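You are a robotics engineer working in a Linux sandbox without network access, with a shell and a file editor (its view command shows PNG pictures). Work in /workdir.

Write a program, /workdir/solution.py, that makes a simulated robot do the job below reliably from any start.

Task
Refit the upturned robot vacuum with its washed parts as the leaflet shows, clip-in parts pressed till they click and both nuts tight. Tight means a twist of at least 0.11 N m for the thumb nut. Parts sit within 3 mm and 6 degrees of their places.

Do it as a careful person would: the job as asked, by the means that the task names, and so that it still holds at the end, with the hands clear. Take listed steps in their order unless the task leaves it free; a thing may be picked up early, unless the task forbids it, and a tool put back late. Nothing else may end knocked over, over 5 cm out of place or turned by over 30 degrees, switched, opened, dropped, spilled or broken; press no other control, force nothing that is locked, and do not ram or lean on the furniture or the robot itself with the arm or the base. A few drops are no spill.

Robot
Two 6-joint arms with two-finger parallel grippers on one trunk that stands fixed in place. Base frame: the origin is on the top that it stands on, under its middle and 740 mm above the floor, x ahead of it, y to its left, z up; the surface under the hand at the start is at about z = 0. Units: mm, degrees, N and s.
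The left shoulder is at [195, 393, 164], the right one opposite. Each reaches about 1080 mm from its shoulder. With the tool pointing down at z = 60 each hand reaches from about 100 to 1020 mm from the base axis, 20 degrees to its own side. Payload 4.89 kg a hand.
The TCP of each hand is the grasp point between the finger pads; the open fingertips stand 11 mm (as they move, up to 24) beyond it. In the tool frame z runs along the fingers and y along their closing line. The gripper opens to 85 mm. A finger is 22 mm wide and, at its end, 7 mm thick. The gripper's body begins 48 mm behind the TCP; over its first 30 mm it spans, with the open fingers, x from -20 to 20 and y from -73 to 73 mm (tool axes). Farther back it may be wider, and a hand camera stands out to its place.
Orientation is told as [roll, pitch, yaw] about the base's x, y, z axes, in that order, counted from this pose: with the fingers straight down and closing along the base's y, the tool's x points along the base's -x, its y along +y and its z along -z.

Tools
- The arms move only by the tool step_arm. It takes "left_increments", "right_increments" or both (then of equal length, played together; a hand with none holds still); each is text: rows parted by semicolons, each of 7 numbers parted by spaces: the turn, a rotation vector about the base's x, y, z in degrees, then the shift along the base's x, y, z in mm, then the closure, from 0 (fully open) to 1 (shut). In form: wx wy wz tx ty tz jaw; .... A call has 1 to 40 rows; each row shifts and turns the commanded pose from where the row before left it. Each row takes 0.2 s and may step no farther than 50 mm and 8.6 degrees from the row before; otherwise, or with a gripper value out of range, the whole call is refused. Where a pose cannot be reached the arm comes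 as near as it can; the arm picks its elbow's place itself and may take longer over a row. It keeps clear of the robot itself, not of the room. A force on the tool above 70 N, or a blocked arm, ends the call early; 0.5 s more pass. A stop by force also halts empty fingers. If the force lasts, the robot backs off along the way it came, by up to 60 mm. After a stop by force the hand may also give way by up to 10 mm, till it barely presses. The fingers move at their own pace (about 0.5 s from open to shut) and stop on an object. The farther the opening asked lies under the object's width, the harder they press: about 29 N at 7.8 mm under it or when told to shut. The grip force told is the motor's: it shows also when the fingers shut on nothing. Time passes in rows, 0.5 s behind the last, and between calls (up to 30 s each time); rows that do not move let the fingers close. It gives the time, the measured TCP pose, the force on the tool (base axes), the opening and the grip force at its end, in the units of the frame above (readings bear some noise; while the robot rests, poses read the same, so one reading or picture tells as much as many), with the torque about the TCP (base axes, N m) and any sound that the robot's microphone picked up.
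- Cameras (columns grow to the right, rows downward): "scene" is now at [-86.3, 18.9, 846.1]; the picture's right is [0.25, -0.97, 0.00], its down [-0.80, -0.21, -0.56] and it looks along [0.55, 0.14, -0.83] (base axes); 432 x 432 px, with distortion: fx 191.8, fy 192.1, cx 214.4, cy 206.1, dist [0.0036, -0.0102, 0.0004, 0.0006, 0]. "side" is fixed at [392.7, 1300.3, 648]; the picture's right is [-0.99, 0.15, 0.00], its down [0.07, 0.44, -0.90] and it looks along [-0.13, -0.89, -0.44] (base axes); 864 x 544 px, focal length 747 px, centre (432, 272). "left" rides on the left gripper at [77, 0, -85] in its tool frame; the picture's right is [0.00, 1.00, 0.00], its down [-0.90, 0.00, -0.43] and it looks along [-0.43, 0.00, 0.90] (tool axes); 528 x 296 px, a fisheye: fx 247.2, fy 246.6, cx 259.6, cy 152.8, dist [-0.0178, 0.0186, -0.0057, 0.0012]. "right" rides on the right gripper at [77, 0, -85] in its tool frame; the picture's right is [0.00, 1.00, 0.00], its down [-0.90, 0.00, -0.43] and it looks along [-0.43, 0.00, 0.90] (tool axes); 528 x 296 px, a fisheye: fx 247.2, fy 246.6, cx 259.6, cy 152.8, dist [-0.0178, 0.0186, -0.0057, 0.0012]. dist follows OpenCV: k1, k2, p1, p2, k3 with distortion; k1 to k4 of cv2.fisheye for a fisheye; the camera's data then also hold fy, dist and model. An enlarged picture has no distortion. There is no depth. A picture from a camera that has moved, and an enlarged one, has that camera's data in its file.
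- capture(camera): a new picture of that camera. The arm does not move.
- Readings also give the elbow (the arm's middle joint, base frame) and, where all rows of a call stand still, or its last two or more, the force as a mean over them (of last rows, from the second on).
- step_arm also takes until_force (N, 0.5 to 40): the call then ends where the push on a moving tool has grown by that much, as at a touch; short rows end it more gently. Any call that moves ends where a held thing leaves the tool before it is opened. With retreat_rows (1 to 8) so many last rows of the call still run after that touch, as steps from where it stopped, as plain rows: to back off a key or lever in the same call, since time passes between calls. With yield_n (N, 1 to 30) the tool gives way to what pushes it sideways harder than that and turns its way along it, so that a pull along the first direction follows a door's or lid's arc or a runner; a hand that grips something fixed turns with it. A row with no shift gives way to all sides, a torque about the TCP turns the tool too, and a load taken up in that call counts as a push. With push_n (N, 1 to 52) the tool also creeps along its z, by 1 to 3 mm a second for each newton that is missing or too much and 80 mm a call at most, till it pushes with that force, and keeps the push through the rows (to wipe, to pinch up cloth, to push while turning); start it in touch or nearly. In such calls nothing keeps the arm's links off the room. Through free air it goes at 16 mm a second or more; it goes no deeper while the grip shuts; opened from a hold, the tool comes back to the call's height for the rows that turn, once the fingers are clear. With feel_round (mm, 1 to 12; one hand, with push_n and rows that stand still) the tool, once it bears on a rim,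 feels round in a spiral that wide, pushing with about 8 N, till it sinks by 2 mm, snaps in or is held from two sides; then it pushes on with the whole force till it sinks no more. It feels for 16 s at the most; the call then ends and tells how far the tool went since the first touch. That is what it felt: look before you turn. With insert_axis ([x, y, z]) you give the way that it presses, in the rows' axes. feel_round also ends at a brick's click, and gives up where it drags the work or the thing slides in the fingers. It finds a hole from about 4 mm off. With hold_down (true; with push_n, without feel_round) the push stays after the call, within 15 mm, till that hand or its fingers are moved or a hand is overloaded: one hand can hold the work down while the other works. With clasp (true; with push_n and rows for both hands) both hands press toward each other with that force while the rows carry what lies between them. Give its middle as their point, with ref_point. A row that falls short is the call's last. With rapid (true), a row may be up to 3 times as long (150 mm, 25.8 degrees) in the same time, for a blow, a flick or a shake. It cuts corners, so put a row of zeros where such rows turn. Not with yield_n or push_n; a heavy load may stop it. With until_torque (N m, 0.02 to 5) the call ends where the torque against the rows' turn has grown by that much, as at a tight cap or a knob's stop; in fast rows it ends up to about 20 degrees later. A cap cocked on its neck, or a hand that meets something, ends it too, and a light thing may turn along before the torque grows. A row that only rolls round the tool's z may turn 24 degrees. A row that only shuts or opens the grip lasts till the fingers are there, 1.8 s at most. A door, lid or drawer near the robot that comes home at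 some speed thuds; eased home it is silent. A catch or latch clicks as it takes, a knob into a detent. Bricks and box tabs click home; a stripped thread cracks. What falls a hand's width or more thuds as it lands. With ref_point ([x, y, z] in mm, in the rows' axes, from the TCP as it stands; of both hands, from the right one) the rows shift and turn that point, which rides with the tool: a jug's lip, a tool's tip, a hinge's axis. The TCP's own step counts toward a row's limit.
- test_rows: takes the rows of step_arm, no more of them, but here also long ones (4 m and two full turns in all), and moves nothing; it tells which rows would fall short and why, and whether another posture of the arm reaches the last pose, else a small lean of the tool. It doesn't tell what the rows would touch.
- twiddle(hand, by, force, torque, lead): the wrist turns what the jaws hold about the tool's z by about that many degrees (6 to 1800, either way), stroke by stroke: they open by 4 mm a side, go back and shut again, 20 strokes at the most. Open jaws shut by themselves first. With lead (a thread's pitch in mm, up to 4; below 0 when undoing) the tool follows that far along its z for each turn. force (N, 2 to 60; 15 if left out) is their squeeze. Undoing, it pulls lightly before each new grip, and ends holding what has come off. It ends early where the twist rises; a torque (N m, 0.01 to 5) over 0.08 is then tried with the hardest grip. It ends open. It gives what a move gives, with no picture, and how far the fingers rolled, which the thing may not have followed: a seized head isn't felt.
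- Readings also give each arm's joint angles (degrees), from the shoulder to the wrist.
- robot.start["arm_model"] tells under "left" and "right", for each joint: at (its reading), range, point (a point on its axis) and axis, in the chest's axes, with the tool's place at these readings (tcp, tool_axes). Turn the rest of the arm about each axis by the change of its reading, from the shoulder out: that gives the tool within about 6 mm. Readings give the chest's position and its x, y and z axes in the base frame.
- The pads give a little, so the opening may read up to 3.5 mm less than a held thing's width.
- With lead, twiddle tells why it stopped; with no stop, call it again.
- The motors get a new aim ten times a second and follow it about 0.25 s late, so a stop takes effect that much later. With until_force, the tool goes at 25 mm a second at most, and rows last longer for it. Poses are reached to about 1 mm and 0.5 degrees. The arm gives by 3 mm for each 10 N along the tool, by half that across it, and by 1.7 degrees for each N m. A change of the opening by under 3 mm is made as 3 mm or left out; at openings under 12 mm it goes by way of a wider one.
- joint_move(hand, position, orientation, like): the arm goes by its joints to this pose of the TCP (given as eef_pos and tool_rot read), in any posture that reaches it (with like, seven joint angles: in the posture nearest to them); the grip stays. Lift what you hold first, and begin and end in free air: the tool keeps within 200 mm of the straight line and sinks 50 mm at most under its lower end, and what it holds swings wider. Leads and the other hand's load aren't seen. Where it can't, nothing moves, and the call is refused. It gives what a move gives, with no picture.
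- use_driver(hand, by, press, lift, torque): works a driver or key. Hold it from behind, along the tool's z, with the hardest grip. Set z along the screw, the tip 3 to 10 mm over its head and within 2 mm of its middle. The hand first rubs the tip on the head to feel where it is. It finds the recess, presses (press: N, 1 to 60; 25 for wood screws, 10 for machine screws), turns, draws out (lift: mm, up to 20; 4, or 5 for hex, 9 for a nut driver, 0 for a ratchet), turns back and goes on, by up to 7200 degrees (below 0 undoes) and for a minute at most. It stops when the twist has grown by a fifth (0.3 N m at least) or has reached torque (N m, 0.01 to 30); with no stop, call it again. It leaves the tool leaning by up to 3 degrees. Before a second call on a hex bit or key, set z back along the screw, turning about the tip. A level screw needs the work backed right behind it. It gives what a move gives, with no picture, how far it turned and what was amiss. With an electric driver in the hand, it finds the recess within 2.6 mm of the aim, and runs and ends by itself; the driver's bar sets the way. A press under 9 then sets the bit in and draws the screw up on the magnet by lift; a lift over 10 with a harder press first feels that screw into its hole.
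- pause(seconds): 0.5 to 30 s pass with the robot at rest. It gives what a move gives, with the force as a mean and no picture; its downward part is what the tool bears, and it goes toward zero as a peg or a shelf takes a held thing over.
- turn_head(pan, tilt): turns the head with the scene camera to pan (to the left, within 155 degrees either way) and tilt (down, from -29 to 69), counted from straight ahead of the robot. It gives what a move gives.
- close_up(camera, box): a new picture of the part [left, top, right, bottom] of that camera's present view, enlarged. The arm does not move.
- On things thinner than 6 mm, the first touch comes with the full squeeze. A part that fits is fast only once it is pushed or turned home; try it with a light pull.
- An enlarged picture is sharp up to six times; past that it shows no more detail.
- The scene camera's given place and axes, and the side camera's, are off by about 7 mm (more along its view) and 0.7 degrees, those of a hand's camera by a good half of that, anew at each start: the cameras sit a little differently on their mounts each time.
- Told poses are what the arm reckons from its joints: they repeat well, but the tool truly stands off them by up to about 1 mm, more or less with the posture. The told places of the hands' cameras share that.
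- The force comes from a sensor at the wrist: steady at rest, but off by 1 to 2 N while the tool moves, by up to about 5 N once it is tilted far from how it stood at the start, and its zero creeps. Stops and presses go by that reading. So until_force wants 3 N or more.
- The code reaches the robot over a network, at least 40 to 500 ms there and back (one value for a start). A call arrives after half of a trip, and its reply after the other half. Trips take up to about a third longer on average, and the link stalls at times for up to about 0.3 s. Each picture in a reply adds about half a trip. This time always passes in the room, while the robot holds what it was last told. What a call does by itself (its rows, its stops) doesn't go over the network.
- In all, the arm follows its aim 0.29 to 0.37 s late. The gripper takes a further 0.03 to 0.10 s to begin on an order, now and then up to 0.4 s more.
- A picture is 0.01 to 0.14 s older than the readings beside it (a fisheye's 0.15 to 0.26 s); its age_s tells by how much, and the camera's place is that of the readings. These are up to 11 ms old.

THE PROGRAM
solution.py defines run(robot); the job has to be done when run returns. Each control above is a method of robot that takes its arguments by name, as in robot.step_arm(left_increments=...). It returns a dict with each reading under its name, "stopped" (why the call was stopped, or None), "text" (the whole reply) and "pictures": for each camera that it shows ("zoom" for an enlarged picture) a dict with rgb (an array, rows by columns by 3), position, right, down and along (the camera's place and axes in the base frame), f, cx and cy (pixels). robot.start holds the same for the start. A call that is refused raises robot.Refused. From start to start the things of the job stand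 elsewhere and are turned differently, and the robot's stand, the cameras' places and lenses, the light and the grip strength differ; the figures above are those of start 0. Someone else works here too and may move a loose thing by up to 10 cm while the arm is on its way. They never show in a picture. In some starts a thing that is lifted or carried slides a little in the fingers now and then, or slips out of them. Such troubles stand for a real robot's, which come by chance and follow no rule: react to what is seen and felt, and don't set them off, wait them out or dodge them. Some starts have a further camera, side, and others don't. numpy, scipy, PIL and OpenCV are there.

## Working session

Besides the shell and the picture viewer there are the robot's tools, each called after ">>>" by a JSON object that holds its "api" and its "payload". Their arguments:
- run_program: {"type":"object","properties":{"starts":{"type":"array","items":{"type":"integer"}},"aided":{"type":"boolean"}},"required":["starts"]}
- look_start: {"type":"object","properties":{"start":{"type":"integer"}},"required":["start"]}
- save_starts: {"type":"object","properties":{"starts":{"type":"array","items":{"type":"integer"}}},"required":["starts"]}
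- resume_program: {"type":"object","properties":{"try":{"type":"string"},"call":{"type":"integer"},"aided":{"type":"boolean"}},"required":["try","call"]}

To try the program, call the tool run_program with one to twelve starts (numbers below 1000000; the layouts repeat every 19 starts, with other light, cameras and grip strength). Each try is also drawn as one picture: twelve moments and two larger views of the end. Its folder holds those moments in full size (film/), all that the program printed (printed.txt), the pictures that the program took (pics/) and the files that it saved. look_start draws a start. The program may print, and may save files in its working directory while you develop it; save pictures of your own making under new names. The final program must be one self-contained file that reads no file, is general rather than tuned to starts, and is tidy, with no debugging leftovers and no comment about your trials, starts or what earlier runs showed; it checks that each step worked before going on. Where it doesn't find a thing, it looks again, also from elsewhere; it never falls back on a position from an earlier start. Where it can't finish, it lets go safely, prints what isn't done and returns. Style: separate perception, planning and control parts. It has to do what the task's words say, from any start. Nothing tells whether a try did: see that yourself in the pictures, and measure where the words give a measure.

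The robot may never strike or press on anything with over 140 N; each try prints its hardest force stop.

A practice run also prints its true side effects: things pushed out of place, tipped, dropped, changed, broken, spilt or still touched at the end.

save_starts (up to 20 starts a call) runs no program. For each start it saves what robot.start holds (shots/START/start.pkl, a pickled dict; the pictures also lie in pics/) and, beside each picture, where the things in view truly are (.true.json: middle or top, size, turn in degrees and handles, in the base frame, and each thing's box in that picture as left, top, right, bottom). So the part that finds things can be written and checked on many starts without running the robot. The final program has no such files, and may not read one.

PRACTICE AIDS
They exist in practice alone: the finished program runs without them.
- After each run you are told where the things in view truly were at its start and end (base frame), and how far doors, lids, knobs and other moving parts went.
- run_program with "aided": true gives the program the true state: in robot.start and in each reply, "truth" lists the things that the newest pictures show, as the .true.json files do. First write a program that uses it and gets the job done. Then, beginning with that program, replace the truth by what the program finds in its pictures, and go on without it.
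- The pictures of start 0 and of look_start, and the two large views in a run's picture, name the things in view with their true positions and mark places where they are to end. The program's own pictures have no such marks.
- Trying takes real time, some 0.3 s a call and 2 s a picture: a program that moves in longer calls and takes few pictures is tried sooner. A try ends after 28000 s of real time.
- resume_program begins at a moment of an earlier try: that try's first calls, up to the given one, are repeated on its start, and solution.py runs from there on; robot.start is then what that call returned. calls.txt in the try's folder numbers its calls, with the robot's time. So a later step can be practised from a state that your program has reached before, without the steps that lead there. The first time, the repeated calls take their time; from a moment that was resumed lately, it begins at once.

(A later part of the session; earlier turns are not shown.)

```bash
cd /workdir && cat src/30_perception.py src/40_planning.py
```

```text
# ======================================================================================
# Perception
# ======================================================================================

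DIRECTIONS = 8      # edge directions told apart in a search
RESTING = np.array([20, 20, 0.6, 0.2, 0.2, 10])     # how far a resting thing may be from a first guess
FINE = (2, 1.2, 0.8, 0.8)       # how far edges are looked for, step by step, round a good guess


def camera_pose(picture):
    pose = np.eye(4)
    u, _, vt = np.linalg.svd(np.array([picture["right"], picture["down"], picture["along"]]).T)
    pose[:3, :3], pose[:3, 3] = u @ vt, picture["position"]
    return pose


@dataclass
class Fit:
    pose: np.ndarray
    support: float      # share of the outline in view that shows as edges
    amount: float       # number of outline points that do
    colour: float = 1.0

    @property
    def quality(self):
        return self.support * np.sqrt(self.colour) * min(1.0, self.amount / 20)


NOTHING = Fit(np.eye(4), 0, 0)


class View:
    """An enlarged picture from a hand's camera."""

    def __init__(self, picture, mount, distance, blockers):
        self.told = camera_pose(picture)
        self.camera = self.told @ twist(mount)
        self.focal, self.centre = picture["f"], np.array([picture["cx"], picture["cy"]]) - 0.5
        self.image = cv2.GaussianBlur(picture["rgb"].astype(np.float32), (0, 0), 0.8)
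        self.size = np.array(self.image.shape[1::-1])
        self.scale = self.focal / distance
        self.blockers = list(blockers)      # shapes, with their poses, that stand before the camera
        self._likeness = {}

    @property
    def eye(self):
        return self.camera[:3, 3]

    def pixels(self, points):
        """Where points given in the camera's frame show."""
        return points[..., :2] / np.maximum(points[..., 2:], 1.0) * self.focal + self.centre

    def inside(self, pixels, margin=5):
        return ((pixels > margin) & (pixels < self.size - 1 - margin)).all(-1)

    def free(self, points):
        """Which points of the room are in the picture and not behind a blocker."""
        seen = self.inside(self.pixels(carry(invert(self.camera), points)))
        for shape, pose in self.blockers:
            back = invert(pose)
            seen &= ~shape.hides(carry(back, points), carry(back, self.eye), 1.2)
        return seen

    def outline(self, shape, pose):
        points, tangents, weights = shape.outline(carry(invert(pose), self.eye))
        seen = self.free(carry(pose, points))
        return points[seen], tangents[seen], weights[seen]

    def normals(self, points, tangents):
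        """Directions in the picture across edges that are given in the camera's frame."""
        return unit(self.pixels(points + 0.1 * tangents) - self.pixels(points))[:, ::-1] * [1, -1]

    def edges_near(self, pixels, normals, reach):
        """The likeliest edge within reach across each pixel, and its contrast."""
        steps = np.arange(-np.ceil(reach) - 1, np.ceil(reach) + 1.1, 0.5)
        across = pixels[:, None] + normals[:, None] * steps[:, None]
        profile = 0
        for along in (-3, -1.5, 0, 1.5, 3):
            at = (across + along * normals[:, None, ::-1] * [1, -1]).astype(np.float32)
            profile = profile + cv2.remap(self.image, at[..., 0], at[..., 1], cv2.INTER_LINEAR,
                                          borderMode=cv2.BORDER_REPLICATE) / 5
        slope = np.linalg.norm(profile[:, 2:] - profile[:, :-2], axis=2)
        before, here, after = slope[:, :-2], slope[:, 1:-1], slope[:, 2:]
        contrast = here / (profile[:, 2:-2].mean(2) + 25) * ((here > before) & (here >= after))
        best = (np.sqrt(contrast) * np.exp(-0.5 * (steps[2:-2] / (0.6 * reach)) ** 2)).argmax(1)
        at = np.arange(len(best)), best
        between = 0.25 * (before[at] - after[at]) / np.minimum(before[at] - 2 * here[at] + after[at], -1e-6)
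        return pixels + normals * (steps[2:-2][best] + np.clip(between, -0.5, 0.5))[:, None], contrast[at]

    @cached_property
    def ridges(self):
        """For each direction, how surely an edge runs close by."""
        light = self.image.mean(2, keepdims=True) + 25
        du, dv = (cv2.Sobel(self.image, cv2.CV_32F, a, 1 - a) / (8 * light) for a in (1, 0))
        field = cv2.GaussianBlur(np.dstack([(du * du - dv * dv).sum(2), (2 * du * dv).sum(2)]), (0, 0), 0.8)
        power = np.linalg.norm(field, axis=2) + 1e-9
        strength = power / (power + 0.03 ** 2) * (power / cv2.dilate(power, np.ones((3, 3)))) ** 4
        width = 2 * int(round(1.2 * self.scale)) + 1
        kernel = cv2.getStructuringElement(cv2.MORPH_ELLIPSE, (width, width))
        layers = []
        for angle in np.arange(DIRECTIONS) * 2 * np.pi / DIRECTIONS:
            agreement = np.maximum(field @ np.float32([np.cos(angle), np.sin(angle)]) / power, 0) ** 3
            layers.append(cv2.GaussianBlur(cv2.dilate(strength * agreement, kernel), (0, 0), 0.6 * self.scale))
        return np.array(layers)

    @cached_property
    def tone(self):
        """Brightness, red over green and blue over green, all against the picture's grey."""
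        logs = np.log(cv2.GaussianBlur(self.image, (0, 0), 1.0) + 8)
        sample = logs[::4, ::4].reshape(-1, 3)
        logs -= np.median(sample[sample.min(1) >= np.percentile(sample.min(1), 45)], axis=0)
        return np.dstack([logs.mean(2), logs[..., 0] - logs[..., 1], logs[..., 2] - logs[..., 1]])

    def likeness(self, colour):
        if colour not in self._likeness:
            leeway = 0.1 + 0.3 * np.hypot(*colour[1:])
            gap = (self.tone - colour) / (0.4, leeway, leeway)
            self._likeness[colour] = np.exp(-0.5 * (gap ** 2).sum(2))
        return self._likeness[colour]

    def sample(self, layers, which, points, offsets):
        """Values of the layers where the points show after each offset; all in the camera's frame."""
        x, y, z = (np.float32(points[:, i]) + np.float32(offsets[:, i, None]) for i in range(3))
        z = np.float32(self.focal) / np.maximum(z, 1)
        u = np.clip(x * z + np.float32(self.centre[0] + 0.5), 0, self.size[0] - 1).astype(np.int32)
        v = np.clip(y * z + np.float32(self.centre[1] + 0.5), 0, self.size[1] - 1).astype(np.int32)
        return layers.ravel()[(which * self.size[1] + v) * self.size[0] + u]

    def colour_match(self, shape, pose, offsets=np.zeros((1, 3))):
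        """How well the shape's colours show at the pose, shifted by each offset."""
        back, values = invert(self.camera), []
        for colour, spots in shape.spots:
            points = carry(pose, spots)
            if len(offsets) == 1:
                points = points[self.free(points)]
            values.append(self.sample(self.likeness(colour), 0, carry(back, points), offsets @ back[:3, :3].T))
        values = np.hstack(values + [np.full((len(offsets), 1), 0.8)])
        return values.mean(1)

    def match(self, shape, pose, offsets, masked=False):
        """How well the shape shows at the pose, shifted by each offset."""
        points, tangents, weights = (self.outline(shape, pose) if masked
                                     else shape.outline(carry(invert(pose), self.eye)))
        if len(points) < 8:
            return np.zeros(len(offsets))
        some = np.linspace(0, len(points) - 1, min(len(points), 80)).astype(int)
        back = invert(self.camera)
        seen = back @ pose
        points, weights = carry(seen, points[some]), weights[some]
        normals = self.normals(points, tangents[some] @ seen[:3, :3].T)
        which = np.round(np.arctan2(normals[:, 1], normals[:, 0]) * DIRECTIONS / np.pi).astype(int) % DIRECTIONS
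        edges = self.sample(self.ridges, which, points, offsets @ back[:3, :3].T) @ weights / weights.sum()
        return edges * np.sqrt(self.colour_match(shape, pose, offsets))


class Trace:
    """A shape's outline, paired with the edges found near it in one view."""

    def __init__(self, view, shape, pose, reach):
        self.view = view
        self.points, tangents, self.weights = view.outline(shape, pose)
        self.count = self.weights.sum()
        if not len(self.points):
            self.found = self.normals = np.zeros((0, 2))
            self.scale = 1.0
            return
        seen = invert(view.camera) @ pose
        points = carry(seen, self.points)
        self.scale = view.focal / np.median(points[:, 2])
        self.normals = view.normals(points, tangents @ seen[:3, :3].T)
        self.found, contrast = view.edges_near(view.pixels(points), self.normals, max(2.0, reach * self.scale))
        self.weights = self.weights * np.clip((contrast - 0.015) / 0.03, 0, 1)

    def misfit(self, seen):
        """Distances in mm from the outline to its edges, for a pose in the camera's frame."""
        return ((self.view.pixels(carry(seen, self.points)) - self.found) * self.normals).sum(1) / self.scale

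    def fit(self, pose):
        close = np.abs(self.misfit(invert(self.view.camera) @ pose)) < 0.35 + 0.6 / self.scale
        amount = (self.weights * close).sum()
        return Fit(pose, amount / max(self.count, 1e-6), amount)


def adjust(traces, seen_from, values, spreads, reach):
    """One robust least-squares step; seen_from(values) gives each trace's pose in its camera's frame."""
    def misfit(v):
        return np.concatenate([trace.misfit(pose) for trace, pose in zip(traces, seen_from(v))])

    start = misfit(values)
    slopes = np.array([(misfit(values + 1e-3 * e) - start) / 1e-3 for e in np.eye(len(values))]).T
    trust = np.concatenate([trace.weights for trace in traces]) / 0.4 ** 2
    step = np.zeros(len(values))
    for _ in range(4):
        weights = trust / (1 + ((start + slopes @ step) / max(0.15, 0.25 * reach)) ** 2)
        step = -np.linalg.solve(slopes.T @ (slopes * weights[:, None]) + np.diag(1 / spreads ** 2),
                                slopes.T @ (weights * start) + values / spreads ** 2)
    return values + step


def refine(view, shape, guess, spreads=RESTING, frame=None, reaches=(3, 2, 1.2, 0.8), start=None):
    """Fits the shape's pose to the picture's edges. The spreads count in the axes of the frame."""
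    frame = shift(*guess[:3, 3]) if frame is None else frame
    rest, back = invert(frame) @ guess, invert(view.camera)
    values = np.zeros(6) if start is None else difference(np.eye(4), invert(frame) @ start @ invert(rest))
    for reach in reaches:
        trace = Trace(view, shape, frame @ twist(values) @ rest, reach)
        values = adjust([trace], lambda v: [back @ frame @ twist(v) @ rest], values, spreads, reach)
    fit = trace.fit(frame @ twist(values) @ rest)
    fit.colour = view.colour_match(shape, fit.pose)[0]
    return fit


def peaks(found, count, apart, pose_of=lambda item: item):
    """The best of the scored items, no two closer than the given distance."""
    best = []
    for _, item in sorted(found, key=lambda pair: -pair[0]):
        if all(np.linalg.norm(pose_of(item)[:3, 3] - pose_of(other)[:3, 3]) > apart for other in best):
            best.append(item)
            if len(best) == count:
                break
    return best


def search(view, shape, period, centre, span, count=5, yaw=0.0):
    """Fits of a shape that rests on the level of the centre, within the span round it; best first."""
    pitch, tile = 2.5, 80
    steps = np.arange(-tile / 2, tile / 2, pitch)
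    offsets = np.array(grid(steps, steps, 0))
    turns = yaw + np.linspace(0, period, int(np.radians(period) * shape.radius / 3.5) + 1, endpoint=False)
    tiles = np.arange(-np.ceil(span / tile - 0.5), np.ceil(span / tile - 0.5) + 1) * tile
    found = []
    for middle in centre + np.array(grid(tiles, tiles, 0)):
        pixels = view.pixels(carry(invert(view.camera), middle + offsets))
        some = offsets[view.inside(pixels) & (np.abs(middle + offsets - centre).max(1) <= span)]
        for turn in turns if len(some) > 1 else ():
            pose = shift(*middle) @ spin(Z, turn)
            scores = view.match(shape, pose, some)
            found += [(scores[i], shift(*some[i]) @ pose) for i in np.argsort(-scores)[:3 if period else 60]]
    fits = [refine(view, shape, pose) for pose in peaks(found, 12, 6)]
    return peaks([(fit.quality, fit) for fit in fits], count, 18, lambda fit: fit.pose)


def calibrate(views, poses, shape):
    """A camera's error on its mount, from views of the vacuum and its pose in each of them."""
    told, vacuum = [view.told for view in views], raised(level(poses[0]), -poses[0][2, 3])
    spreads = np.r_[[5, 5, 5, 0.6, 0.6, 0.6], [20, 20, 0.5, 0.05, 0.05, 5],
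                    np.tile([0.4, 0.4, 0.4, 0.08, 0.08, 0.08], len(views))]

    def seen_from(v):
        return [invert(stepped(camera @ twist(v[:6]), v[12 + 6 * i:18 + 6 * i])) @ stepped(vacuum, v[6:12])
                for i, camera in enumerate(told)]

    traces = [Trace(view, shape, pose, 0.8) for view, pose in zip(views, poses)]
    values = np.zeros(len(spreads))
    for reach in (40, 10, 3, 1, 0.6, 0.6):
        values = adjust(traces, seen_from, values, spreads, reach)
    strays = np.abs(values[12:]).reshape(-1, 6)[:, :3].max()
    return values[:6], level(stepped(vacuum, values[6:12])), strays


def fit_slid(view, shape, expected, pinch):
    """Fits a part that may have slid down between the pads; pinch is the tool's frame at the fingertips."""
    fits = [refine(view, shape, raised(expected, -slide), np.array([0.3, 0.5, leeway, 0.3, 0.3, 0.5]), pinch, FINE[1:])
            for slide, leeway in [(0, 0.3)] + [(slide, 1.2) for slide in np.arange(3, 16, 1.5)]]
    best = max(fits, key=lambda fit: fit.support)
    return best if best.support > fits[0].support + 0.07 else fits[0]


def fit_swung(view, shape, expected, pinch):
    """Fits a part that has slid and swung. Of two poses that look alike, the nearer one is taken."""
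    offsets = np.array([(x, 0, z) for x in np.arange(-14, 15, 1.5) for z in np.arange(-4, 20, 1.5)]) @ pinch[:3, :3].T
    found = []
    for turn in range(-60, 61, 3):
        pose = pinch @ spin(Y, turn) @ invert(pinch) @ expected
        scores = view.match(shape, pose, offsets, masked=True)
        found.append((scores.max(), shift(*offsets[scores.argmax()]) @ pose))
    fits = [refine(view, shape, expected, np.array([8, 0.6, 8, 0.8, 15, 0.8]), pinch, FINE, start)
            for start in [expected] + peaks(found, 6, 1.0)]
    return max(fits, key=lambda fit: fit.support - 0.003 * np.abs(difference(expected, fit.pose)).max())
# ======================================================================================
# Planning
# ======================================================================================

DOWN = spin(Y, 180)     # the tool with its fingers straight down, closing along y
CLEAR = 112.0           # fingers and parts travel with their lowest point this high
LOOKOUT = 72.0          # a part is looked at from this high over its grip
FEET = {"left": np.array([60, 420]), "right": np.array([60, -420])}     # where the arms stand


def tool_pose(position, yaw=0.0, lean=0.0):
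    """A lean tips the wrist away from the camera's side."""
    return shift(*position) @ spin(Z, yaw) @ spin(Y, lean) @ DOWN


def tool_yaw(pose):
    return np.degrees(np.arctan2(-pose[0, 1], pose[1, 1]))


def touching(touch, turn=0.0, lean=0.0):
    """The tool's pose, in a part's frame, that puts the fingertips at their place."""
    corner = 11 * abs(np.sin(np.radians(lean)))
    return tool_pose(touch.tip + corner * Z, touch.turn + turn, lean) @ shift(z=-fingertip(touch.width))


def symmetries(kind, pose):
    """The poses in which the part looks as it does in this one."""
    return [pose @ spin(Z, turn) for turn in np.arange(0, 360, kind.period or 30)]


def awkwardness(tool):
    """Grows with the tool's lean and as the camera swings away from the robot's side."""
    lean = np.degrees(np.arccos(np.clip(-tool[2, 2], -1, 1)))
    return lean + 0.05 * abs(tool_yaw(tool)) + 10 * (abs(tool_yaw(tool)) > 110)


def tool_choices(kind, touch, pose):
    """Pairs of a part's pose and the tool's pose in its frame, the easiest first."""
    choices = {}
    for part in symmetries(kind, pose):
        for flip in (0, 180):
            for lean in kind.leans:
                hold = touching(touch, flip, lean)
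                choices.setdefault(tuple(np.round(part @ hold, 2).ravel()), (part, hold))
    return sorted(choices.values(), key=lambda pair: awkwardness(pair[0] @ pair[1]))


def seat_choices(kind, seat, held):
    """Poses of a held part at its seat, the easiest first; held is its pose in the tool's frame."""
    if kind.period:
        choices = symmetries(kind, seat)
    else:
        choices = [seat @ spin(Z, turn - tool_yaw(invert(held))) for turn in kind.turns]
    return sorted(choices, key=lambda pose: awkwardness(pose @ invert(held)))


def dragging_choices(kind, pose):
    """Tool poses that put the fingertips on top of a flat part, the easiest first."""
    point = carry(pose, np.array([8, 0, kind.push.tip[2]]))
    return [touching(Touch(point + offset * Y, yaw, 14), 0, lean)
            for offset in (0, -15) for lean in (15, 30) for yaw in (-45, -30, -60, 0)]


def turned_like(kind, pose, other):
    """Of the poses in which the part looks the same, the one turned most like the other pose."""
    gap = heading(other) - heading(pose)
    return pose @ spin(Z, gap - wrap(gap, kind.period) if kind.period else gap)


def centred(tool, part, hold):
    """Where a part ends up when fingers shut on it: in their middle and square to them."""
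    slack = (invert(tool) @ part @ hold)[:3, 3]
    return tool @ shift(slack[0], 0, slack[2]) @ invert(hold)


def hovering(kind, goal, held):
    """The tool's pose from which the camera sees a held part and its seat."""
    tool = goal @ invert(held)
    return shift(*20 * unit(-tool[:3, 0] * [1, 1, 0])) @ raised(tool, max(CLEAR, kind.entry + 40) - goal[2, 3])


def lowest_tip(tool, opening):
    return carry(tool, np.array(grid((-11, 11), (0,), fingertip(opening))))[:, 2].min()


def sides_by_ease(point):
    """Both sides; the right one comes first unless only the left hand gets there upright."""
    upright = {side: 255 < np.linalg.norm(point[:2] - foot) < 870 for side, foot in FEET.items()}
    return ("left", "right") if upright["left"] and not upright["right"] else ("right", "left")


def straight(start, goal, stride, swing, middle_yaw):
    """Poses on the way to the goal; the tool's yaw stays within half a turn of the middle yaw."""
    yaws = [middle_yaw + wrap(tool_yaw(pose) - middle_yaw) for pose in (start, goal)]
    first, last = (stepped(pose, np.r_[0, 0, 0, 0, 0, -yaw]) for pose, yaw in zip((start, goal), yaws))
    change = difference(first, last)
    turn = np.hypot(yaws[1] - yaws[0], np.linalg.norm(change[3:]))
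    count = int(np.ceil(max(np.linalg.norm(change[:3]) / stride, turn / swing, 1)))
    return [stepped(stepped(first, t * change), np.r_[0, 0, 0, 0, 0, yaws[0] + t * (yaws[1] - yaws[0])])
            for t in np.arange(1, count + 1) / count]


def over_and_down(start, goal, hang):
    """Corners of a way that crosses above everything; hang is how far things reach below the TCP."""
    height = CLEAR + hang
    if np.linalg.norm(goal[:2, 3] - start[:2, 3]) < 8 and np.abs(difference(start, goal)[3:]).max() < 8:
        return [goal]
    up, over = (raised(pose, max(0.0, height - pose[2, 3])) for pose in (start, goal))
    return [pose for pose, low in ((up, start), (over, goal)) if low[2, 3] < height] + [goal]


def tool_by_joints(model, chest, joints):
    """The tool's pose for these joint angles."""
    pose = np.eye(4)
    for angle, at, point, axis in zip(joints, model["at"], model["point"], model["axis"]):
        pose = pose @ shift(*point) @ spin(np.array(axis), angle - at) @ invert(shift(*point))
    tool = shift(*model["tcp"])
    tool[:3, :3] = Rotation.from_matrix(np.array(model["tool_axes"]).T).as_matrix()
    return shift(*chest) @ pose @ tool
```

```bash
cd /workdir && cat src/50_control.py src/55_scout.py
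```

```text
# ======================================================================================
# Control
# ======================================================================================

WIDEST = 85.0


class Setback(Exception):
    """Something did not go as planned; the step may be tried again."""


class Hand:
    """One arm with its gripper and its camera."""

    def __init__(self, robot, side):
        self.robot, self.side, self.reply = robot, side, robot.start
        self.aim, self.opening = self.pose, WIDEST      # what the arm and the fingers were last told
        self.middle_yaw = 45 if side == "right" else -45
        self.model, self.chest = robot.start["arm_model"][side], robot.start["chest position"]
        self.lens = robot.start["pictures"][side]
        self.socket = invert(self.pose) @ camera_pose(self.lens)
        self.mount = None           # the camera's error on its socket, once measured
        self.load, self.clicks = None, 0

    def reading(self, name):
        return self.reply[f"{self.side}_{name}"]

    @property
    def pose(self):
        roll, pitch, yaw = self.reading("tool_rot")
        return shift(*self.reading("eef_pos")) @ spin(Z, yaw) @ spin(Y, pitch) @ spin(X, roll) @ DOWN

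    @property
    def width(self):
        return self.reading("grip_width")

    @property
    def gripping(self):
        return self.reading("grip_force") > 1.5 and self.width > 2.5

    @property
    def hang(self):
        """How far the load reaches below the TCP. Empty fingers allow for a part astray on the vacuum."""
        return self.load.hang if self.load else 55.0

    @property
    def pinch(self):
        """The tool's frame, moved out to where the fingertips hold a part."""
        return self.pose @ shift(z=fingertip(self.width) - 5)

    def _way(self, corners, stride, swing):
        poses = [self.aim]
        for corner in corners:
            poses += straight(poses[-1], corner, stride, swing, self.middle_yaw)
        return poses[1:]

    def _rows(self, poses, opening):
        aim, rows = self.aim, []
        for pose in poses:
            step = np.round(difference(aim, pose), 1)
            aim = stepped(aim, step)
            rows.append(" ".join(f"{v:.1f}" for v in (*step[3:], *step[:3])) + f" {1 - opening / WIDEST:.3f}")
        return {f"{self.side}_increments": "; ".join(rows)}, aim

    def _hear(self, reply):
        self.reply = reply
        self.clicks += any(sound in reply.get("heard", "") for sound in ("snap", "click"))
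        if reply["stopped"]:
            self.aim = self.pose
        return reply["stopped"]

    def play(self, poses, **options):
        """Goes through the poses, one in each row. Returns why it was stopped, if it was."""
        false_alarms = 0
        while poses:
            rows, aim = self._rows(poses[:40], self.opening)
            reply = self.robot.step_arm(**rows, **options)
            self.aim = aim
            stopped = self._hear(reply)
            if self.load and not self.gripping:
                raise Setback(f"the {self.load.kind.name} slipped out of the fingers")
            if not stopped:
                poses = poses[40:]
            elif "left the tool" in stopped and false_alarms < 5:
                false_alarms += 1
                row = min(int(re.search(r"row (\d+)", stopped + " row 1").group(1)), len(poses) - 1)
                poses = self._way([poses[row]], 10, 4) + poses[row + 1:]
            else:
                return stopped
        return None

    def can_go(self, corners, opening=None):
        rows, _ = self._rows(self._way(corners, 1000, 45), self.opening if opening is None else opening)
        return "fall short" not in self.robot.test_rows(**rows)["text"]

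    def go(self, *corners, stride=35):
        """Moves through free air and comes to rest."""
        way = self._way(corners, stride, 8)
        stopped = self.play(way + way[-1:] * 2)
        if stopped or np.linalg.norm(self.reading("wrist_force")) > 15:
            raise Setback(f"the {self.side} hand met something on its way")
        if np.abs(difference(self.pose, corners[-1])).max() > 12:
            raise Setback(f"the {self.side} hand fell short of its goal")
        self.trim(0.8, 0.4)

    def trim(self, distance, angle):
        """Takes out what the tool stands off its aim by more than this."""
        goal = self.aim
        for _ in range(2):
            error = difference(self.aim, self.pose)
            error *= np.abs(error) > np.repeat([distance, angle], 3)
            if error.any():
                self.aim = stepped(self.aim, error)
                self.play(self._way([goal], 10, 4) + [goal])

    def rise(self, height, stride=8):
        self.go(raised(self.aim, height), stride=stride)

    def retreat(self):
        """Rises to the travelling height from wherever the tool has come to stand."""
        for _ in range(3):
            self.aim = self.pose
            gap = CLEAR + self.hang - self.aim[2, 3]
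            if gap > 2:
                way = self._way([raised(self.aim, gap)], 12, 8)
                self.play(way + way[-1:] * 2)
        self.aim = self.pose

    def slide(self, goal):
        """Moves slowly, in touch with something."""
        self.play(self._way([goal], 5, 8))

    def route(self, goal):
        return over_and_down(self.aim, goal, self.hang)

    def travel(self, goal):
        self.go(*self.route(goal))

    def feel(self, legs, force):
        """Moves on by legs of (goal, stride) till the push has grown by the force. Tells whether it did."""
        poses = [self.aim]
        for goal, stride in legs:
            poses += straight(poses[-1], goal, stride, 3, self.middle_yaw)
        stopped = self.play(poses[1:], until_force=force)
        if stopped:
            here = self.pose[:3, 3]
            nearest = min(poses, key=lambda pose: np.linalg.norm(pose[:3, 3] - here))
            along = unit(poses[-1][:3, 3] - poses[0][:3, 3])
            self.aim = shift(*along * ((here - nearest[:3, 3]) @ along)) @ nearest
        return stopped is not None

    def press(self, force, way):
        """Presses straight down, over this way and the arm's give at the most."""
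        return self.feel([(raised(self.aim, -way - 0.5 * force), 1)], force)

    def feel_round(self):
        """Circles on a rim, pressing lightly, till what is held sinks in."""
        self.play([self.aim] * 2, push_n=8, feel_round=2.5, insert_axis=[0, 0, -1])
        self.aim = self.pose

    def twiddle(self, torque, lead):
        """Screws on what lies between the fingers, for a while. Returns why it was stopped, if it was."""
        stopped = self._hear(self.robot.twiddle(hand=self.side, by=1800, force=15, torque=torque, lead=lead))
        self.aim, self.opening = self.pose, self.width
        return stopped

    def spread(self, opening):
        self.opening = float(np.clip(opening, 0, WIDEST))
        self.play([self.aim] * 2)

    def swing(self, joints):
        """Goes to a posture along a straight line of joint angles."""
        now = np.array(self.reading("joint angles"))
        poses = [tool_by_joints(self.model, self.chest, now + t * (joints - now)) for t in np.linspace(0, 1, 31)]
        offset = difference(poses[0], self.aim)
        self.play(self._way([stepped(pose, offset) for pose in poses[1:]], 45, 8))
        self.aim = self.pose

    def gaze(self, point, distance, yaw, lean):
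        """The tool's pose from which the camera sees the point clear of the fingers."""
        tool = tool_pose(ORIGIN, yaw, lean)
        return shift(*(point - carry(tool @ self.socket, distance * unit(Z - 0.12 * Y)))) @ tool

    def look(self, point, span):
        """An enlarged picture of what lies within the span round the point."""
        x, y, z = carry(invert(self.pose @ self.socket), point)
        distance, lens = np.linalg.norm([x, y, z]), self.lens
        middle = (lens["cx"], lens["cy"]) + lens["f"] * np.arctan2(np.hypot(x, y), z) * unit(np.array([x, y]))
        half = max(44, lens["f"] * np.arctan2(span, distance))
        limit = np.array(lens["rgb"].shape[1::-1]) - 1
        box = np.r_[np.clip(middle - half, 0, limit - 88), np.clip(middle + half, 88, limit)]
        picture = self.robot.close_up(camera=self.side, box=[int(v) for v in box])["pictures"]["zoom"]
        mount = np.zeros(6) if self.mount is None else self.mount
        return View(picture, mount, distance, [(hand_shape(self.width), self.pose)])


class Crew:
    """Both hands. One works at a time while the other is folded away over the trunk."""

    READY = {"left": tool_pose((400, 450, 330)), "right": tool_pose((400, -450, 330))}
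    READY_JOINTS = np.array([-28, -25, 0, 112, 87, 90, -28])
    AWAY_JOINTS = np.array([75, -45, 0, 90, 45, 90, 0])

    def __init__(self, robot):
        self.hands = {side: Hand(robot, side) for side in ("left", "right")}
        self.active, self.away = self.hands["left"], None

    def call(self, side):
        """The hand of that side, with the other one out of its way."""
        hand, other = self.hands[side], self.active
        if hand is not other:
            other.travel(self.READY[other.side])
            other.swing(self.AWAY_JOINTS)
            if hand is self.away:
                hand.swing(self.READY_JOINTS)
            self.active, self.away = hand, other
        return hand
# ======================================================================================
# Looking round: where to take pictures, and what they have shown so far
# ======================================================================================

MIDDLE = np.array([340, 70, 0])     # of the bench before the robot
ZONES = {"left": np.array([350, 380, TRAY]), "right": np.array([350, -250, TRAY])}      # either side of it
OUTLOOKS = ((55 * X, 370), (-60 * X, 270), (130 * X, 270))      # over a zone: where to look, and from how far


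@dataclass
class Load:
    """A part in the fingers. Its poses are given in the tool's frame."""
    kind: Kind
    shape: Shape
    gripped: np.ndarray     # as the fingers shut
    support: float          # how well it showed then
    held: np.ndarray        # when last seen
    hang: float             # how far it reaches below the TCP

    @property
    def has_shifted(self):
        return np.abs(difference(self.gripped, self.held)).max() > 2.5


class Scout:
    def __init__(self, crew):
        self.crew = crew
        self.vacuum, self.fitted = None, []
        self.overviews, self.visited = {}, []

    @property
    def hand(self):
        return self.crew.active

    @property
    def body(self):
        """The vacuum's shape with what has been fitted so far."""
        shape = vacuum_shape()
        for kind, seat in self.fitted:
            shape.add(kind.shape, np.array(seat), TOP + 0.5, 0.3)
        return shape

    def overlook(self, point, distance, span, postures=((0, 20), (0, 0), (90, 0), (-90, 0), (90, -15), (45, 0))):
        """A picture of the point from the first of the yaws and leans that the hand reaches."""
        for yaw, lean in postures:
            pose = self.hand.gaze(point, distance, yaw, lean)
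            if self.hand.can_go(self.hand.route(pose)):
                self.hand.travel(pose)
                return self.hand.look(point, span)
        return None

    # ---- the vacuum

    def find_vacuum(self):
        for distance, offset in ((330, 0 * Y), (380, 60 * Y + 6 * Z), (380, -60 * Y - 6 * Z)):
            view = self.overlook(MIDDLE + offset + TOP * Z, distance, 320)
            fits = search(view, self.body, 360, MIDDLE + offset, 160, 1) if view else []
            if fits and fits[0].support > 0.5:
                self.vacuum = raised(level(fits[0].pose), -fits[0].pose[2, 3])
                return fits[0]
        raise Setback("the vacuum is not to be seen")

    def calibrate(self):
        """Measures how the hand's camera sits, by looking at the vacuum from all round."""
        body, views, poses = self.body, [], []
        for yaw, lean, distance in ((-80, 0, 190), (-60, 25, 240), (0, 25, 170), (60, 25, 240), (80, 0, 190)):
            view = self.overlook(carry(self.vacuum, TOP * Z), distance, 130, [(yaw, lean)])
            fits = [refine(view, body, rough.pose, np.array([20, 20, 20, 1, 1, 5]))
                    for height in (range(-12, 13, 4) if view else ())
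                    for rough in search(view, body, 0, np.r_[self.vacuum[:2, 3], height], 25, 1, heading(self.vacuum))]
            fit = max(fits, key=lambda fit: fit.support, default=NOTHING)
            if fit.support > 0.65:
                views.append(view)
                poses.append(fit.pose)
        if len(views) >= 3:
            mount, vacuum, strays = calibrate(views, poses, body)
            if strays < 1.5:
                self.hand.mount, self.vacuum = mount, vacuum
                return
        self.find_vacuum()
        raise Setback(f"the {self.hand.side} camera's views of the vacuum disagree")

    def anchor(self, seat, load=None):
        """Finds the vacuum anew in a picture of a seat below the hand."""
        view = self.hand.look(carry(self.vacuum, np.array([*seat[:2], TOP + 25])), 115)
        if load:
            view.blockers.append((load.shape, self.hand.pose @ load.held))
        fit = refine(view, self.body, self.vacuum, np.array([20, 20, 0.5, 0.05, 0.05, 5]))
        if fit.support > 0.55:
            self.vacuum = level(fit.pose)
        return fit

    # ---- loose parts

    def survey(self, side, outlook=OUTLOOKS[0]):
        point, distance = ZONES[side] + outlook[0], outlook[1]
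        self.hand.opening = WIDEST
        view = self.overlook(point, distance, 0.86 * distance)
        if view is None:
            self.crew.call(side).opening = WIDEST
            view = self.overlook(point, distance, 0.86 * distance)
        if view:
            self.overviews[side] = view
            self.visited = [(kind, point) for kind, point in self.visited if np.abs(point - ZONES[side]).max() > 240]

    def is_loose(self, fit):
        """Whether it lies on the vacuum, or else clear of it and of the leaflet that stands behind it."""
        x, y, z = fit.pose[:3, 3] - self.vacuum[:3, 3]
        return (np.hypot(x, y) > 160) == (z < 20) and (x < 180 or abs(y) > 230)

    def remembered(self, kind):
        """The best fit of the part in the overviews that has not been visited yet."""
        fits = [fit for side, view in self.overviews.items()
                for fit in search(view, kind.shape, kind.period, ZONES[side], 200) if self.is_loose(fit)
                and not any(k is kind and np.linalg.norm(point - fit.pose[:3, 3]) < 20 for k, point in self.visited)]
        return max(fits, key=lambda fit: fit.quality, default=NOTHING)

    def rough_place(self, kind):
        fit = self.remembered(kind)
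        for outlook in OUTLOOKS:
            for side in ZONES:
                if fit.quality < 0.48:
                    self.survey(side, outlook)
                    fit = max(fit, self.remembered(kind), key=lambda fit: fit.quality)
        if fit.quality < 0.3:
            raise Setback(f"the {kind.name} is not to be seen")
        return fit.pose

    def spot(self, kind, pose):
        """Looks for the part where it is expected, then in all that the camera sees from here."""
        self.visited.append((kind, pose[:3, 3]))
        centre = np.r_[pose[:2, 3], TRAY if pose[2, 3] < 20 else pose[2, 3]]
        for span, reach in ((kind.shape.radius + 40, 25), (220, 130)):
            view = self.hand.look(centre + 15 * Z, span)
            fits = [fit for fit in search(view, kind.shape, kind.period, centre, reach) if self.is_loose(fit)]
            if fits and fits[0].support > 0.68 and fits[0].quality > 0.47:
                return fits[0]
        return None

    # ---- parts in the fingers

    def look_at_fingers(self, kind, pose):
        return self.hand.look((carry(pose, kind.grip.tip[2] * Z) + pose[:3, 3]) / 2, kind.shape.radius + 18)

    def check_grip(self, kind, expected):
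        """The load, if the part shows between the shut fingers much as expected."""
        hand, shape = self.hand, kind.squeezed(self.hand.width)
        view = self.look_at_fingers(kind, expected)
        fit = refine(view, shape, expected, np.array([2, 2, 0.4, 0.1, 0.1, 1]), reaches=FINE)
        if fit.support < 0.55:
            return None
        held = invert(hand.pose) @ fit.pose
        return Load(kind, shape, held, fit.support, held, hand.pose[2, 3] - expected[2, 3])

    def check_load(self, load):
        """Compares the part in the fingers with how it looked at first, and notes where it has slid to."""
        tool, pinch = self.hand.pose, self.hand.pinch
        expected = tool @ load.gripped
        view = self.look_at_fingers(load.kind, expected)
        fit = fit_slid(view, load.shape, expected, pinch)
        if fit.support < load.support - 0.12:
            fit = max(fit, fit_swung(view, load.shape, expected, pinch),
                      key=lambda other: other.support + 0.1 * (other is fit))
        still = np.abs(difference(expected, fit.pose)).max() < 1.0
        load.held = load.gripped if still else invert(tool) @ fit.pose
        return fit

    def check_seat(self, kind, pose):
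        """Fits the part near this pose on the vacuum. A brush may have swivelled on its stud."""
        view = self.hand.look(pose[:3, 3] * [1, 1, 0] + TOP * Z, kind.shape.radius + 35)
        sunk = kind.floor - 10 if kind.floor < LEDGE else TOP + 0.5
        shape = Shape().add(kind.shape, np.zeros(3), sunk - pose[2, 3], 1.0)
        shape.spots = kind.shape.spots
        fits = [refine(view, shape, pose @ spin(Z, turn), np.array([1.5, 1.5, 0.3, 0.3, 0.3, 3]), reaches=FINE)
                for turn in (range(-60, 60, 5) if kind is BRUSH else (0,))]
        return max(fits, key=lambda fit: fit.quality)
```

```bash
cd /workdir && cat src/60_job.py; cat build.py dev.py hooks.py run1.py
```

```text
# ======================================================================================
# The job
# ======================================================================================

TOUCH, PRESS = 6, 38        # forces to feel for a seat and to press a clip home
TIGHT, PITCH = 0.16, 1.25   # a thumb nut's twist in N m, and its thread
NUDGES = ((0, 0), (0, 0), (0, 0.8), (0, -0.8), (0.8, 0), (-0.8, 0))     # of one aim at a seat after another
ATTEMPTS = 6


class Job:
    def __init__(self, robot):
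        self.troubles = (Setback, robot.Refused)
        self.crew = Crew(robot)
        self.scout = Scout(self.crew)
        self.home = None        # where the present part lay on its tray
        self.seen = None        # where it was last seen loose
        self.resting = None     # its seat, while it may be in its guide
        self.clicks = 0         # heard before it went in

    @property
    def hand(self):
        return self.crew.active

    @property
    def load(self):
        return self.hand.load

    def call(self, side):
        hand = self.crew.call(side)
        if hand.mount is None:
            self.scout.calibrate()
        return hand

    # ---- taking

    def reach_for(self, kind, pose):
        """The part's pose and the tool's pose on it for the easiest grip that the hand reaches."""
        for part, hold in tool_choices(kind, kind.grip, pose):
            tool = part @ hold
            way = self.hand.route(raised(tool, LOOKOUT)) + [tool, raised(tool, CLEAR - part[2, 3])]
            if self.hand.can_go(way, kind.grip.width + 10):
                return part, hold
        return None

    def drag_closer(self, kind, pose):
        """Draws a flat part out from beside the left arm's foot till it can be gripped."""
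        hand = self.hand
        pose = max(symmetries(kind, pose), key=lambda p: p[:2, 0] @ (p[:2, 3] - FEET["left"]))
        distance = next((d for d in (25, 40, 58) if self.reach_for(kind, pose @ shift(d - 6))), 62)
        pull = shift(*distance * pose[:3, 0])
        for tool in dragging_choices(kind, pose):
            if hand.can_go(hand.route(raised(tool, 50)) + [raised(tool, -3), pull @ tool], 14):
                hand.opening = 14
                hand.travel(raised(tool, 50))
                if hand.feel([(raised(tool, 8), 5), (raised(tool, -6), 1)], 3):
                    hand.play([raised(hand.aim, -2.5)] * 2)
                    hand.slide(pull @ hand.aim)
                hand.rise(50, 15)
                return pull @ pose
        return pose

    def plan_take(self, kind, pose):
        for side in sides_by_ease(pose[:3, 3]):
            self.call(side)
            plan = self.reach_for(kind, pose)
            if not plan and kind is COVER and side == "right":
                plan = self.reach_for(kind, self.drag_closer(kind, pose))
            if plan:
                return plan
        raise Setback(f"no hand reaches the {kind.name}")

    def grip(self, kind, part, hold):
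        """Goes down round the part and shuts the fingers. Tells whether they hold it."""
        hand, tool, width = self.hand, part @ hold, kind.grip.width
        hand.opening = width + 10
        if not hand.feel([(raised(tool, 55), 5), (raised(tool, 6), 5), (tool, 3), (tool, 1)], 5):
            hand.spread(width - (14 if kind.soft else 9))
            if hand.gripping and -(14 if kind.soft else 3) < hand.width - width < 2.5:
                hand.load = self.scout.check_grip(kind, centred(hand.pose, part, hold))
            if hand.load and not hand.feel([(raised(tool, 20), 5)], 12):
                return True
            hand.load = None
            hand.spread(width + 10)
        hand.rise(tool[2, 3] + LOOKOUT - hand.aim[2, 3], 15)
        return False

    def take(self, kind):
        pose, self.seen = self.seen, None
        for _ in range(8):
            pose = self.scout.rough_place(kind) if pose is None else pose
            part, hold = self.plan_take(kind, pose)
            self.hand.opening = max(kind.grip.width + 12, 60)
            self.hand.travel(raised(part @ hold, LOOKOUT))
            fit = self.scout.spot(kind, part)
            pose = turned_like(kind, level(fit.pose), part) if fit else None
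            if fit and np.abs(difference(part, pose)).max() < 15:
                self.home = pose if self.home is None else self.home
                if self.hand.can_go([raised(pose @ hold, 55), pose @ hold], kind.grip.width + 10):
                    if self.grip(kind, pose, hold):
                        return
        raise Setback(f"the {kind.name} could not be gripped")

    # ---- placing

    def reach_with_load(self, place):
        """The easiest of the load's like poses at that place which the hand reaches."""
        load = self.load
        for goal in seat_choices(load.kind, place, load.held):
            way = self.hand.route(hovering(load.kind, goal, load.held)) + [goal @ invert(load.held)]
            if self.hand.can_go(way):
                return goal
        return None

    def line_up(self, seat):
        """Carries the load over its seat and looks at both. Returns the pose that it is to end in."""
        hand, load, scout = self.hand, self.load, self.scout
        for _ in range(3):
            goal = self.reach_with_load(scout.vacuum @ shift(*seat))
            if goal is None:
                raise Setback(f"the {hand.side} hand does not reach the seat of the {load.kind.name}")
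            on_vacuum = invert(scout.vacuum) @ goal
            hand.travel(hovering(load.kind, goal, load.held))
            if scout.check_load(load).support < 0.55:
                raise Setback(f"the {load.kind.name} does not show in the fingers")
            if scout.anchor(seat, load).support > 0.55:
                return scout.vacuum @ on_vacuum
            scout.find_vacuum()
        raise Setback("the vacuum does not show below the hand")

    def height_over(self, tool):
        return self.hand.pose[2, 3] - tool[2, 3]

    def lower(self, goal):
        """Lowers the load into its seat, as far as the fingers can go. Tells whether it is in its guide."""
        hand, kind = self.hand, self.load.kind
        tool, depth = goal @ invert(self.load.held), kind.entry - goal[2, 3]
        above = raised(tool, depth + 6)
        if hand.feel([(above, 5), (above, 1), (above, 1)], TOUCH):
            return False
        hand.trim(0.4, 0.4)
        short = kind.floor + 0.7 - lowest_tip(tool, hand.width)
        end = short if short > 1 else -4
        legs = [(max(depth - 5, end), 1.5), (max(min(4, depth - 5), end), 3), (end, 1.5)]
        hand.feel([(raised(tool, height), stride) for height, stride in legs], 3.5 if kind.soft else TOUCH)
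        if kind is NUT and self.height_over(tool) > kind.guided:
            hand.feel_round()
        if kind.clips and kind is not GUARD and short <= 1 and self.height_over(tool) < kind.guided:
            hand.press(PRESS, self.height_over(tool) + 2)
        return hand.clicks > self.clicks or self.height_over(tool) < kind.guided

    def put_in(self, seat):
        hand, load = self.hand, self.load
        for nudge in NUDGES:
            self.resting, self.clicks = self.line_up(seat), hand.clicks
            if self.lower(shift(*nudge) @ self.resting):
                return
            self.resting = None
            hand.rise(15)
            if load.has_shifted:
                break
        raise Setback(f"the {load.kind.name} does not go in")

    def let_go(self, kind):
        self.hand.load = None
        self.hand.spread(kind.grip.width + 6)
        self.hand.rise(30)

    def put_back(self):
        """Stands the load on its tray again, to be gripped afresh."""
        hand, load = self.hand, self.load
        self.scout.check_load(load)
        goal = self.reach_with_load(self.home)
        if goal is not None:
            tool = goal @ invert(load.held)
            hand.travel(hovering(load.kind, goal, load.held))
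            hand.feel([(raised(tool, 70), 5), (raised(tool, 12), 5), (raised(tool, -6), 1.5)], 3.5)
            self.let_go(load.kind)
            self.seen = goal

    # ---- making fast

    def hover_over(self, kind, touch, pose, height):
        """Brings the fingertips to that height over their place on a part. Returns the tool's pose there."""
        hand = self.hand
        for part, hold in tool_choices(kind, touch, pose):
            tool = part @ hold
            if hand.can_go(hand.route(raised(tool, height)) + [tool], touch.width):
                hand.opening = touch.width
                hand.travel(raised(tool, height))
                return tool
        raise Setback(f"the {hand.side} hand does not reach the seat of the {kind.name}")

    def push_home(self, kind, force):
        """Pushes on a part in its guide with the fingertips. Returns how high it then stands over its seat."""
        hand = self.hand
        tool = self.hover_over(kind, kind.push, self.resting, max(kind.guided + 10, 25))
        hand.feel([(raised(tool, 8), 4), (raised(tool, -6), 1.5)], min(force, TOUCH))
        if force > TOUCH and -4 < self.height_over(tool) < kind.guided + 3:
            hand.press(force, self.height_over(tool) + 4)
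        height = self.height_over(tool)
        hand.rise(30)
        return height

    def tighten(self):
        """Screws down the nut that stands on its stud."""
        hand = self.hand
        if not self.load:
            height = self.push_home(NUT, TOUCH)
            if not -3 < height < NUT.guided + 1:
                self.resting = None
                raise Setback("the thumb nut is not on its stud")
            tool = self.hover_over(NUT, Touch(NUT.grip.tip, 0, 33), raised(self.resting, height), 30)
            hand.feel([(tool, 3)], TOUCH)
        hand.load, stopped = None, None
        for _ in range(6):
            if not stopped and lowest_tip(hand.pose, NUT.grip.width) > self.resting[2, 3] - 1:
                stopped = hand.twiddle(TIGHT, PITCH)
        self.let_go(NUT)
        if "torque" not in (stopped or "") or abs(self.push_home(NUT, TOUCH)) > 2.5:
            raise Setback("the thumb nut is not tight")

    def press_in(self, kind):
        """Presses a clip-in part till it clicks."""
        for force in (PRESS, 40, 40):
            if self.hand.clicks == self.clicks:
                self.push_home(kind, force)
        if self.hand.clicks == self.clicks:
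            self.resting = None
            raise Setback(f"the {kind.name} does not click")

    def settle(self, kind):
        """Makes sure by touch and by sight that a part which only lies in its seat is home."""
        height = self.push_home(kind, 3.5 if kind.soft else TOUCH)
        if height > 2:
            height = self.push_home(kind, 20)
        self.hand.opening = 70
        self.hand.rise(30, 35)
        fit = self.scout.check_seat(kind, self.resting)
        if abs(height) > 2.5 or fit.support < 0.4 or np.abs(difference(self.resting, fit.pose)).max() > 3:
            self.resting, self.seen = None, fit.pose if fit.support > 0.6 else None
            raise Setback(f"the {kind.name} is not in its seat")

    def secure(self, kind):
        if kind is NUT:
            return self.tighten()
        if self.load:
            self.let_go(kind)
        return self.press_in(kind) if kind.clips else self.settle(kind)

    # ---- the whole

    def recover(self):
        """Lifts the hand clear after a setback, and frees it of its load."""
        hand = self.hand
        if self.load and not hand.gripping:
            hand.load = None
            self.scout.overviews = {}
        if not self.load:
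            hand.spread(min(hand.width + 8, WIDEST))
        hand.retreat()
        if self.load:
            self.resting = None
            self.put_back()

    def persist(self, step, *arguments):
        trouble = None
        for _ in range(ATTEMPTS):
            try:
                if trouble:
                    self.recover()
                return step(*arguments)
            except self.troubles as setback:
                trouble = setback
        raise Setback(trouble)

    def begin(self):
        self.scout.survey("left")
        self.crew.call("right")
        self.scout.survey("right")
        self.scout.find_vacuum()
        self.call("right")

    def fit(self, kind, seat):
        """Takes up the work on a part from where it stands."""
        if self.resting is None:
            if not self.load:
                self.take(kind)
            self.put_in(seat)
        self.secure(kind)
        self.scout.fitted.append((kind, seat))
        self.home = self.seen = self.resting = None

    def withdraw(self):
        """Sets down what is still held, and takes the hand clear."""
        hand = self.hand
        if self.load:
            hand.feel([(raised(hand.aim, self.load.hang - hand.aim[2, 3] - 5), 4)], 3.5)
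            self.let_go(self.load.kind)
        hand.retreat()
        hand.travel(Crew.READY[hand.side])


def run(robot):
    job = Job(robot)
    try:
        job.persist(job.begin)
        for kind, seat in LEAFLET:
            job.persist(job.fit, kind, seat)
    except Setback as trouble:
        undone = ", ".join(kind.name for kind, _ in LEAFLET[len(job.scout.fitted):])
        print(f"Stopped because {trouble}. Not fitted: {undone}.")
    try:
        if job.load:
            job.persist(job.recover)
        job.persist(job.withdraw)
    except Setback as trouble:
        print(f"The hands are not clear: {trouble}.")
import glob,sys
parts=[open(f).read().strip() for f in sorted(glob.glob('/workdir/src/*.py'))]
text='\n\n\n'.join(parts)+'\n'
open('/workdir/core.py','w').write(text)
for extra in sys.argv[1:]: text+='\n\n'+open('/workdir/'+extra).read()
if len(sys.argv)>1 or 'def run(' in text: open('/workdir/solution.py','w').write(text)
import pickle, traceback, functools, sys
np.set_printoptions(precision=2, suppress=True, linewidth=170)
_DEV = []; _print = print
def print(*a, **k):
    if not _DEV: _DEV.append(open("dev.txt", "w"))
    _print(*a, file=_DEV[0], flush=True)
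    if a and str(a[0]).startswith(("Stopped", "The hands", "  SETBACK", "END", "Not")): _print(*[str(x)[:160] for x in a])
_N = [0]; JOB = []; SPY = []
def brief(p): return np.r_[p[:3, 3], heading(p)].round(1)
def note(label, fit):
    _N[0] += 1
    if fit is None or not hasattr(fit, "view"):
        print("  [-] %s nothing" % label); return
    view, shape, pose = fit.view, fit.shape, fit.seen
    print("  [%d] %s %s tilt %.1f s%.2f n%.0f c%.2f" % (_N[0], label, brief(pose), tilt(pose), fit.support, fit.amount, fit.colour))
    im = np.ascontiguousarray((255 * (view.image[..., ::-1] / 255.) ** .75).astype(np.uint8))
    t = Trace(view, shape, pose, .8); seen = invert(view.camera) @ pose
    if len(t.points):
        ok = (np.abs(t.misfit(seen)) < .35 + .6 / t.scale) & (t.weights > .05)
        for u, o in zip(view.pixels(carry(seen, t.points)), ok):
            cv2.circle(im, tuple(int(a * 16) for a in u), 18, (0, 255, 0) if o else (255, 0, 255), -1, cv2.LINE_AA, 4)
    cv2.putText(im, "%d %s s%.2f c%.2f" % (_N[0], label, fit.support, fit.colour), (3, im.shape[0] - 8), 0, .55, (0, 255, 255), 1)
    cv2.imwrite("n%03d.jpg" % _N[0], im)
    pickle.dump(dict(label=label, pic=view.serial, camera=view.camera, scale=view.scale, pose=pose, hand=view.hand_state, support=fit.support,
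                     fitted=len(JOB[0].scout.fitted), vacuum=JOB[0].scout.vacuum), open("n%03d.pkl" % _N[0], "wb"))
_refine = refine; LAST = []
def refine(view, shape, *a, **k):
    fit = _refine(view, shape, *a, **k); fit.view, fit.shape, fit.seen = view, shape, fit.pose; LAST[:] = LAST[-3:] + [fit]; return fit
_search = search; SEARCHED = []
def search(*a, **k):
    SEARCHED[:] = _search(*a, **k); return list(SEARCHED)
_calibrate = calibrate
def calibrate(views, poses, shape):
    r = _calibrate(views, poses, shape); print("  mount", r[0].round(2), "vacuum", brief(r[1]), "strays", round(r[2], 2), "views", len(views)); return r
def hook(cls, name, after=None, before=None):
    f = getattr(cls, name)
    @functools.wraps(f)
    def g(self, *a, **k):
        if before: before(self, *a, **k)
        try: r = f(self, *a, **k)
        except Setback as e:
            if not hasattr(e, "told"): e.told = 1; print("  SETBACK in %s #%d: %s" % (name, SPY[0].count, e))
            raise
        if after: after(self, r, *a, **k)
        return r
    setattr(cls, name, g)
def _seen(self, v, *a): v.serial = self.robot.count; v.hand_state = (self.side, self.width, self.pose)
hook(Hand, "look", _seen)
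def snapshot(label, hand=None):
    hand = hand or JOB[0].hand
    v = hand.look(carry(hand.pose, 100 * Z), 250); f = Fit(np.eye(4), 0, 0); f.view, f.shape, f.seen = v, NUT.shape, np.eye(4); note(label, f)
class Spy:
    def __init__(s, robot, start=None): s.robot, s.start, s.count, s.log = robot, start or robot.start, 0, open("log.txt", "w"); s.Refused = robot.Refused; SPY.append(s); s.last = s.start
    def __getattr__(s, name):
        def call(**kw):
            r = getattr(s.robot, name)(**kw); s.count += 1
            side = JOB[0].hand.side if JOB else "right"; other = "left" if side == "right" else "right"
            text = " | ".join(l for l in r["text"].split("\n") if not l.startswith((other, "chest", "head ")))
            s.log.write("#%d %s %s\n   -> %s\n" % (s.count, name, {k: (v if len(str(v)) < 150 else "%d rows .. %s" % (v.count(";") + 1, v[-50:])) for k, v in kw.items()}, text)); s.log.flush()
            if "time" in r: s.last = r
            if r.get("stopped") and "as much as was asked" not in r["stopped"]: print("  STOPPED #%d" % s.count, r["stopped"])
            if r.get("heard"): print("  HEARD #%d" % s.count, r["heard"])
            return r
        return call
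hook(Scout, "find_vacuum", lambda s, r: note("vacuum", r))
hook(Scout, "calibrate")
hook(Scout, "survey", before=lambda s, side, *a: print("  survey", side, a, "#%d" % SPY[0].count))
hook(Scout, "remembered", lambda s, r, kind: note("rough " + kind.name, r))
hook(Scout, "rough_place")
hook(Scout, "spot", lambda s, r, kind, pose: note(("spot " if r else "MISSED ") + kind.name, r or (SEARCHED[0] if SEARCHED else None)))
hook(Scout, "anchor", lambda s, r, *a: note("anchor", r))
def _grip(s, r, kind, expected):
    fit = LAST[-1]
    note(("gripped " if r else "NOT GRIPPED ") + kind.name, fit)
    print("   width", s.hand.width, "grip", s.hand.reading("grip_force"), "vs expected", difference(invert(s.hand.pose) @ expected, invert(s.hand.pose) @ fit.seen))
hook(Scout, "check_grip", _grip)
def _load(s, r, load):
    note("held " + load.kind.name, r)
    print("   slide", difference(load.gripped, invert(s.hand.pose) @ r.pose), "width", s.hand.width, "" if load.held is load.gripped else "SLID")
hook(Scout, "check_load", _load)
def _seat(s, r, kind, pose): note("seated " + kind.name, r); print("   off", difference(pose, r.pose))
hook(Scout, "check_seat", _seat)
REF = [np.eye(4)]
def state(h): return "#%d" % SPY[0].count, difference(REF[0], h.pose).round(1), h.reading("wrist_force"), h.width
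def _setref(s, goal): REF[0] = goal @ invert(s.load.held)
hook(Job, "lower", lambda s, r, goal: print("  lower ->", r), _setref)
def _gref(s, kind, part, hold): REF[0] = part @ hold; print("  grip by", s.hand.side, "yaw %.0f lean %.0f" % (tool_yaw(REF[0]), 180 - tilt(REF[0])), "#%d" % SPY[0].count)
hook(Job, "grip", lambda s, r, *a: r or print("  GRIP FAILED", *state(s.hand)), _gref)
hook(Hand, "feel", lambda s, r, legs, force: r and print("    feel", force, r, *state(s)))
hook(Hand, "feel_round", lambda s, r: print("    FEEL_ROUND", *state(s), s.reply["text"].split("\n")[-2:]))
hook(Hand, "twiddle", lambda s, r, *a: print("    twiddle", r, *state(s)))
hook(Job, "push_home", lambda s, r, *a: print("  pushed to %.1f" % r))
hook(Job, "drag_closer", lambda s, r, kind, pose: print("  DRAG", brief(pose), brief(r)))
hook(Job, "put_back", before=lambda s: print("  PUT BACK"))
for _n in ("take", "put_in", "secure", "line_up", "tighten", "begin"): hook(Job, _n)
hook(Job, "recover", before=lambda s: (print("  RECOVER", brief(s.hand.pose), "t=%.1f" % SPY[0].last["time"]), snapshot("trouble")))
def _fit(s, kind, seat):
    print("==", kind.name, seat, "#%d" % SPY[0].count, "t=%.0f" % SPY[0].last["time"])
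hook(Job, "fit", before=_fit)
_init = Job.__init__
def _newinit(s, robot): JOB.append(s); _init(s, robot)
Job.__init__ = _newinit
def _final(s):
    if s.load: return
    s.hand.opening = WIDEST
    view = s.scout.overlook(carry(s.scout.vacuum, TOP * Z), 300, 170)
    cv2.imwrite("final.jpg", view.image[..., ::-1].astype(np.uint8))
    print("END fitted", len(s.scout.fitted), "t=%.0f" % SPY[0].last["time"])
hook(Job, "withdraw", before=_final)
_run = run
def run(robot): _run(Spy(robot))
```

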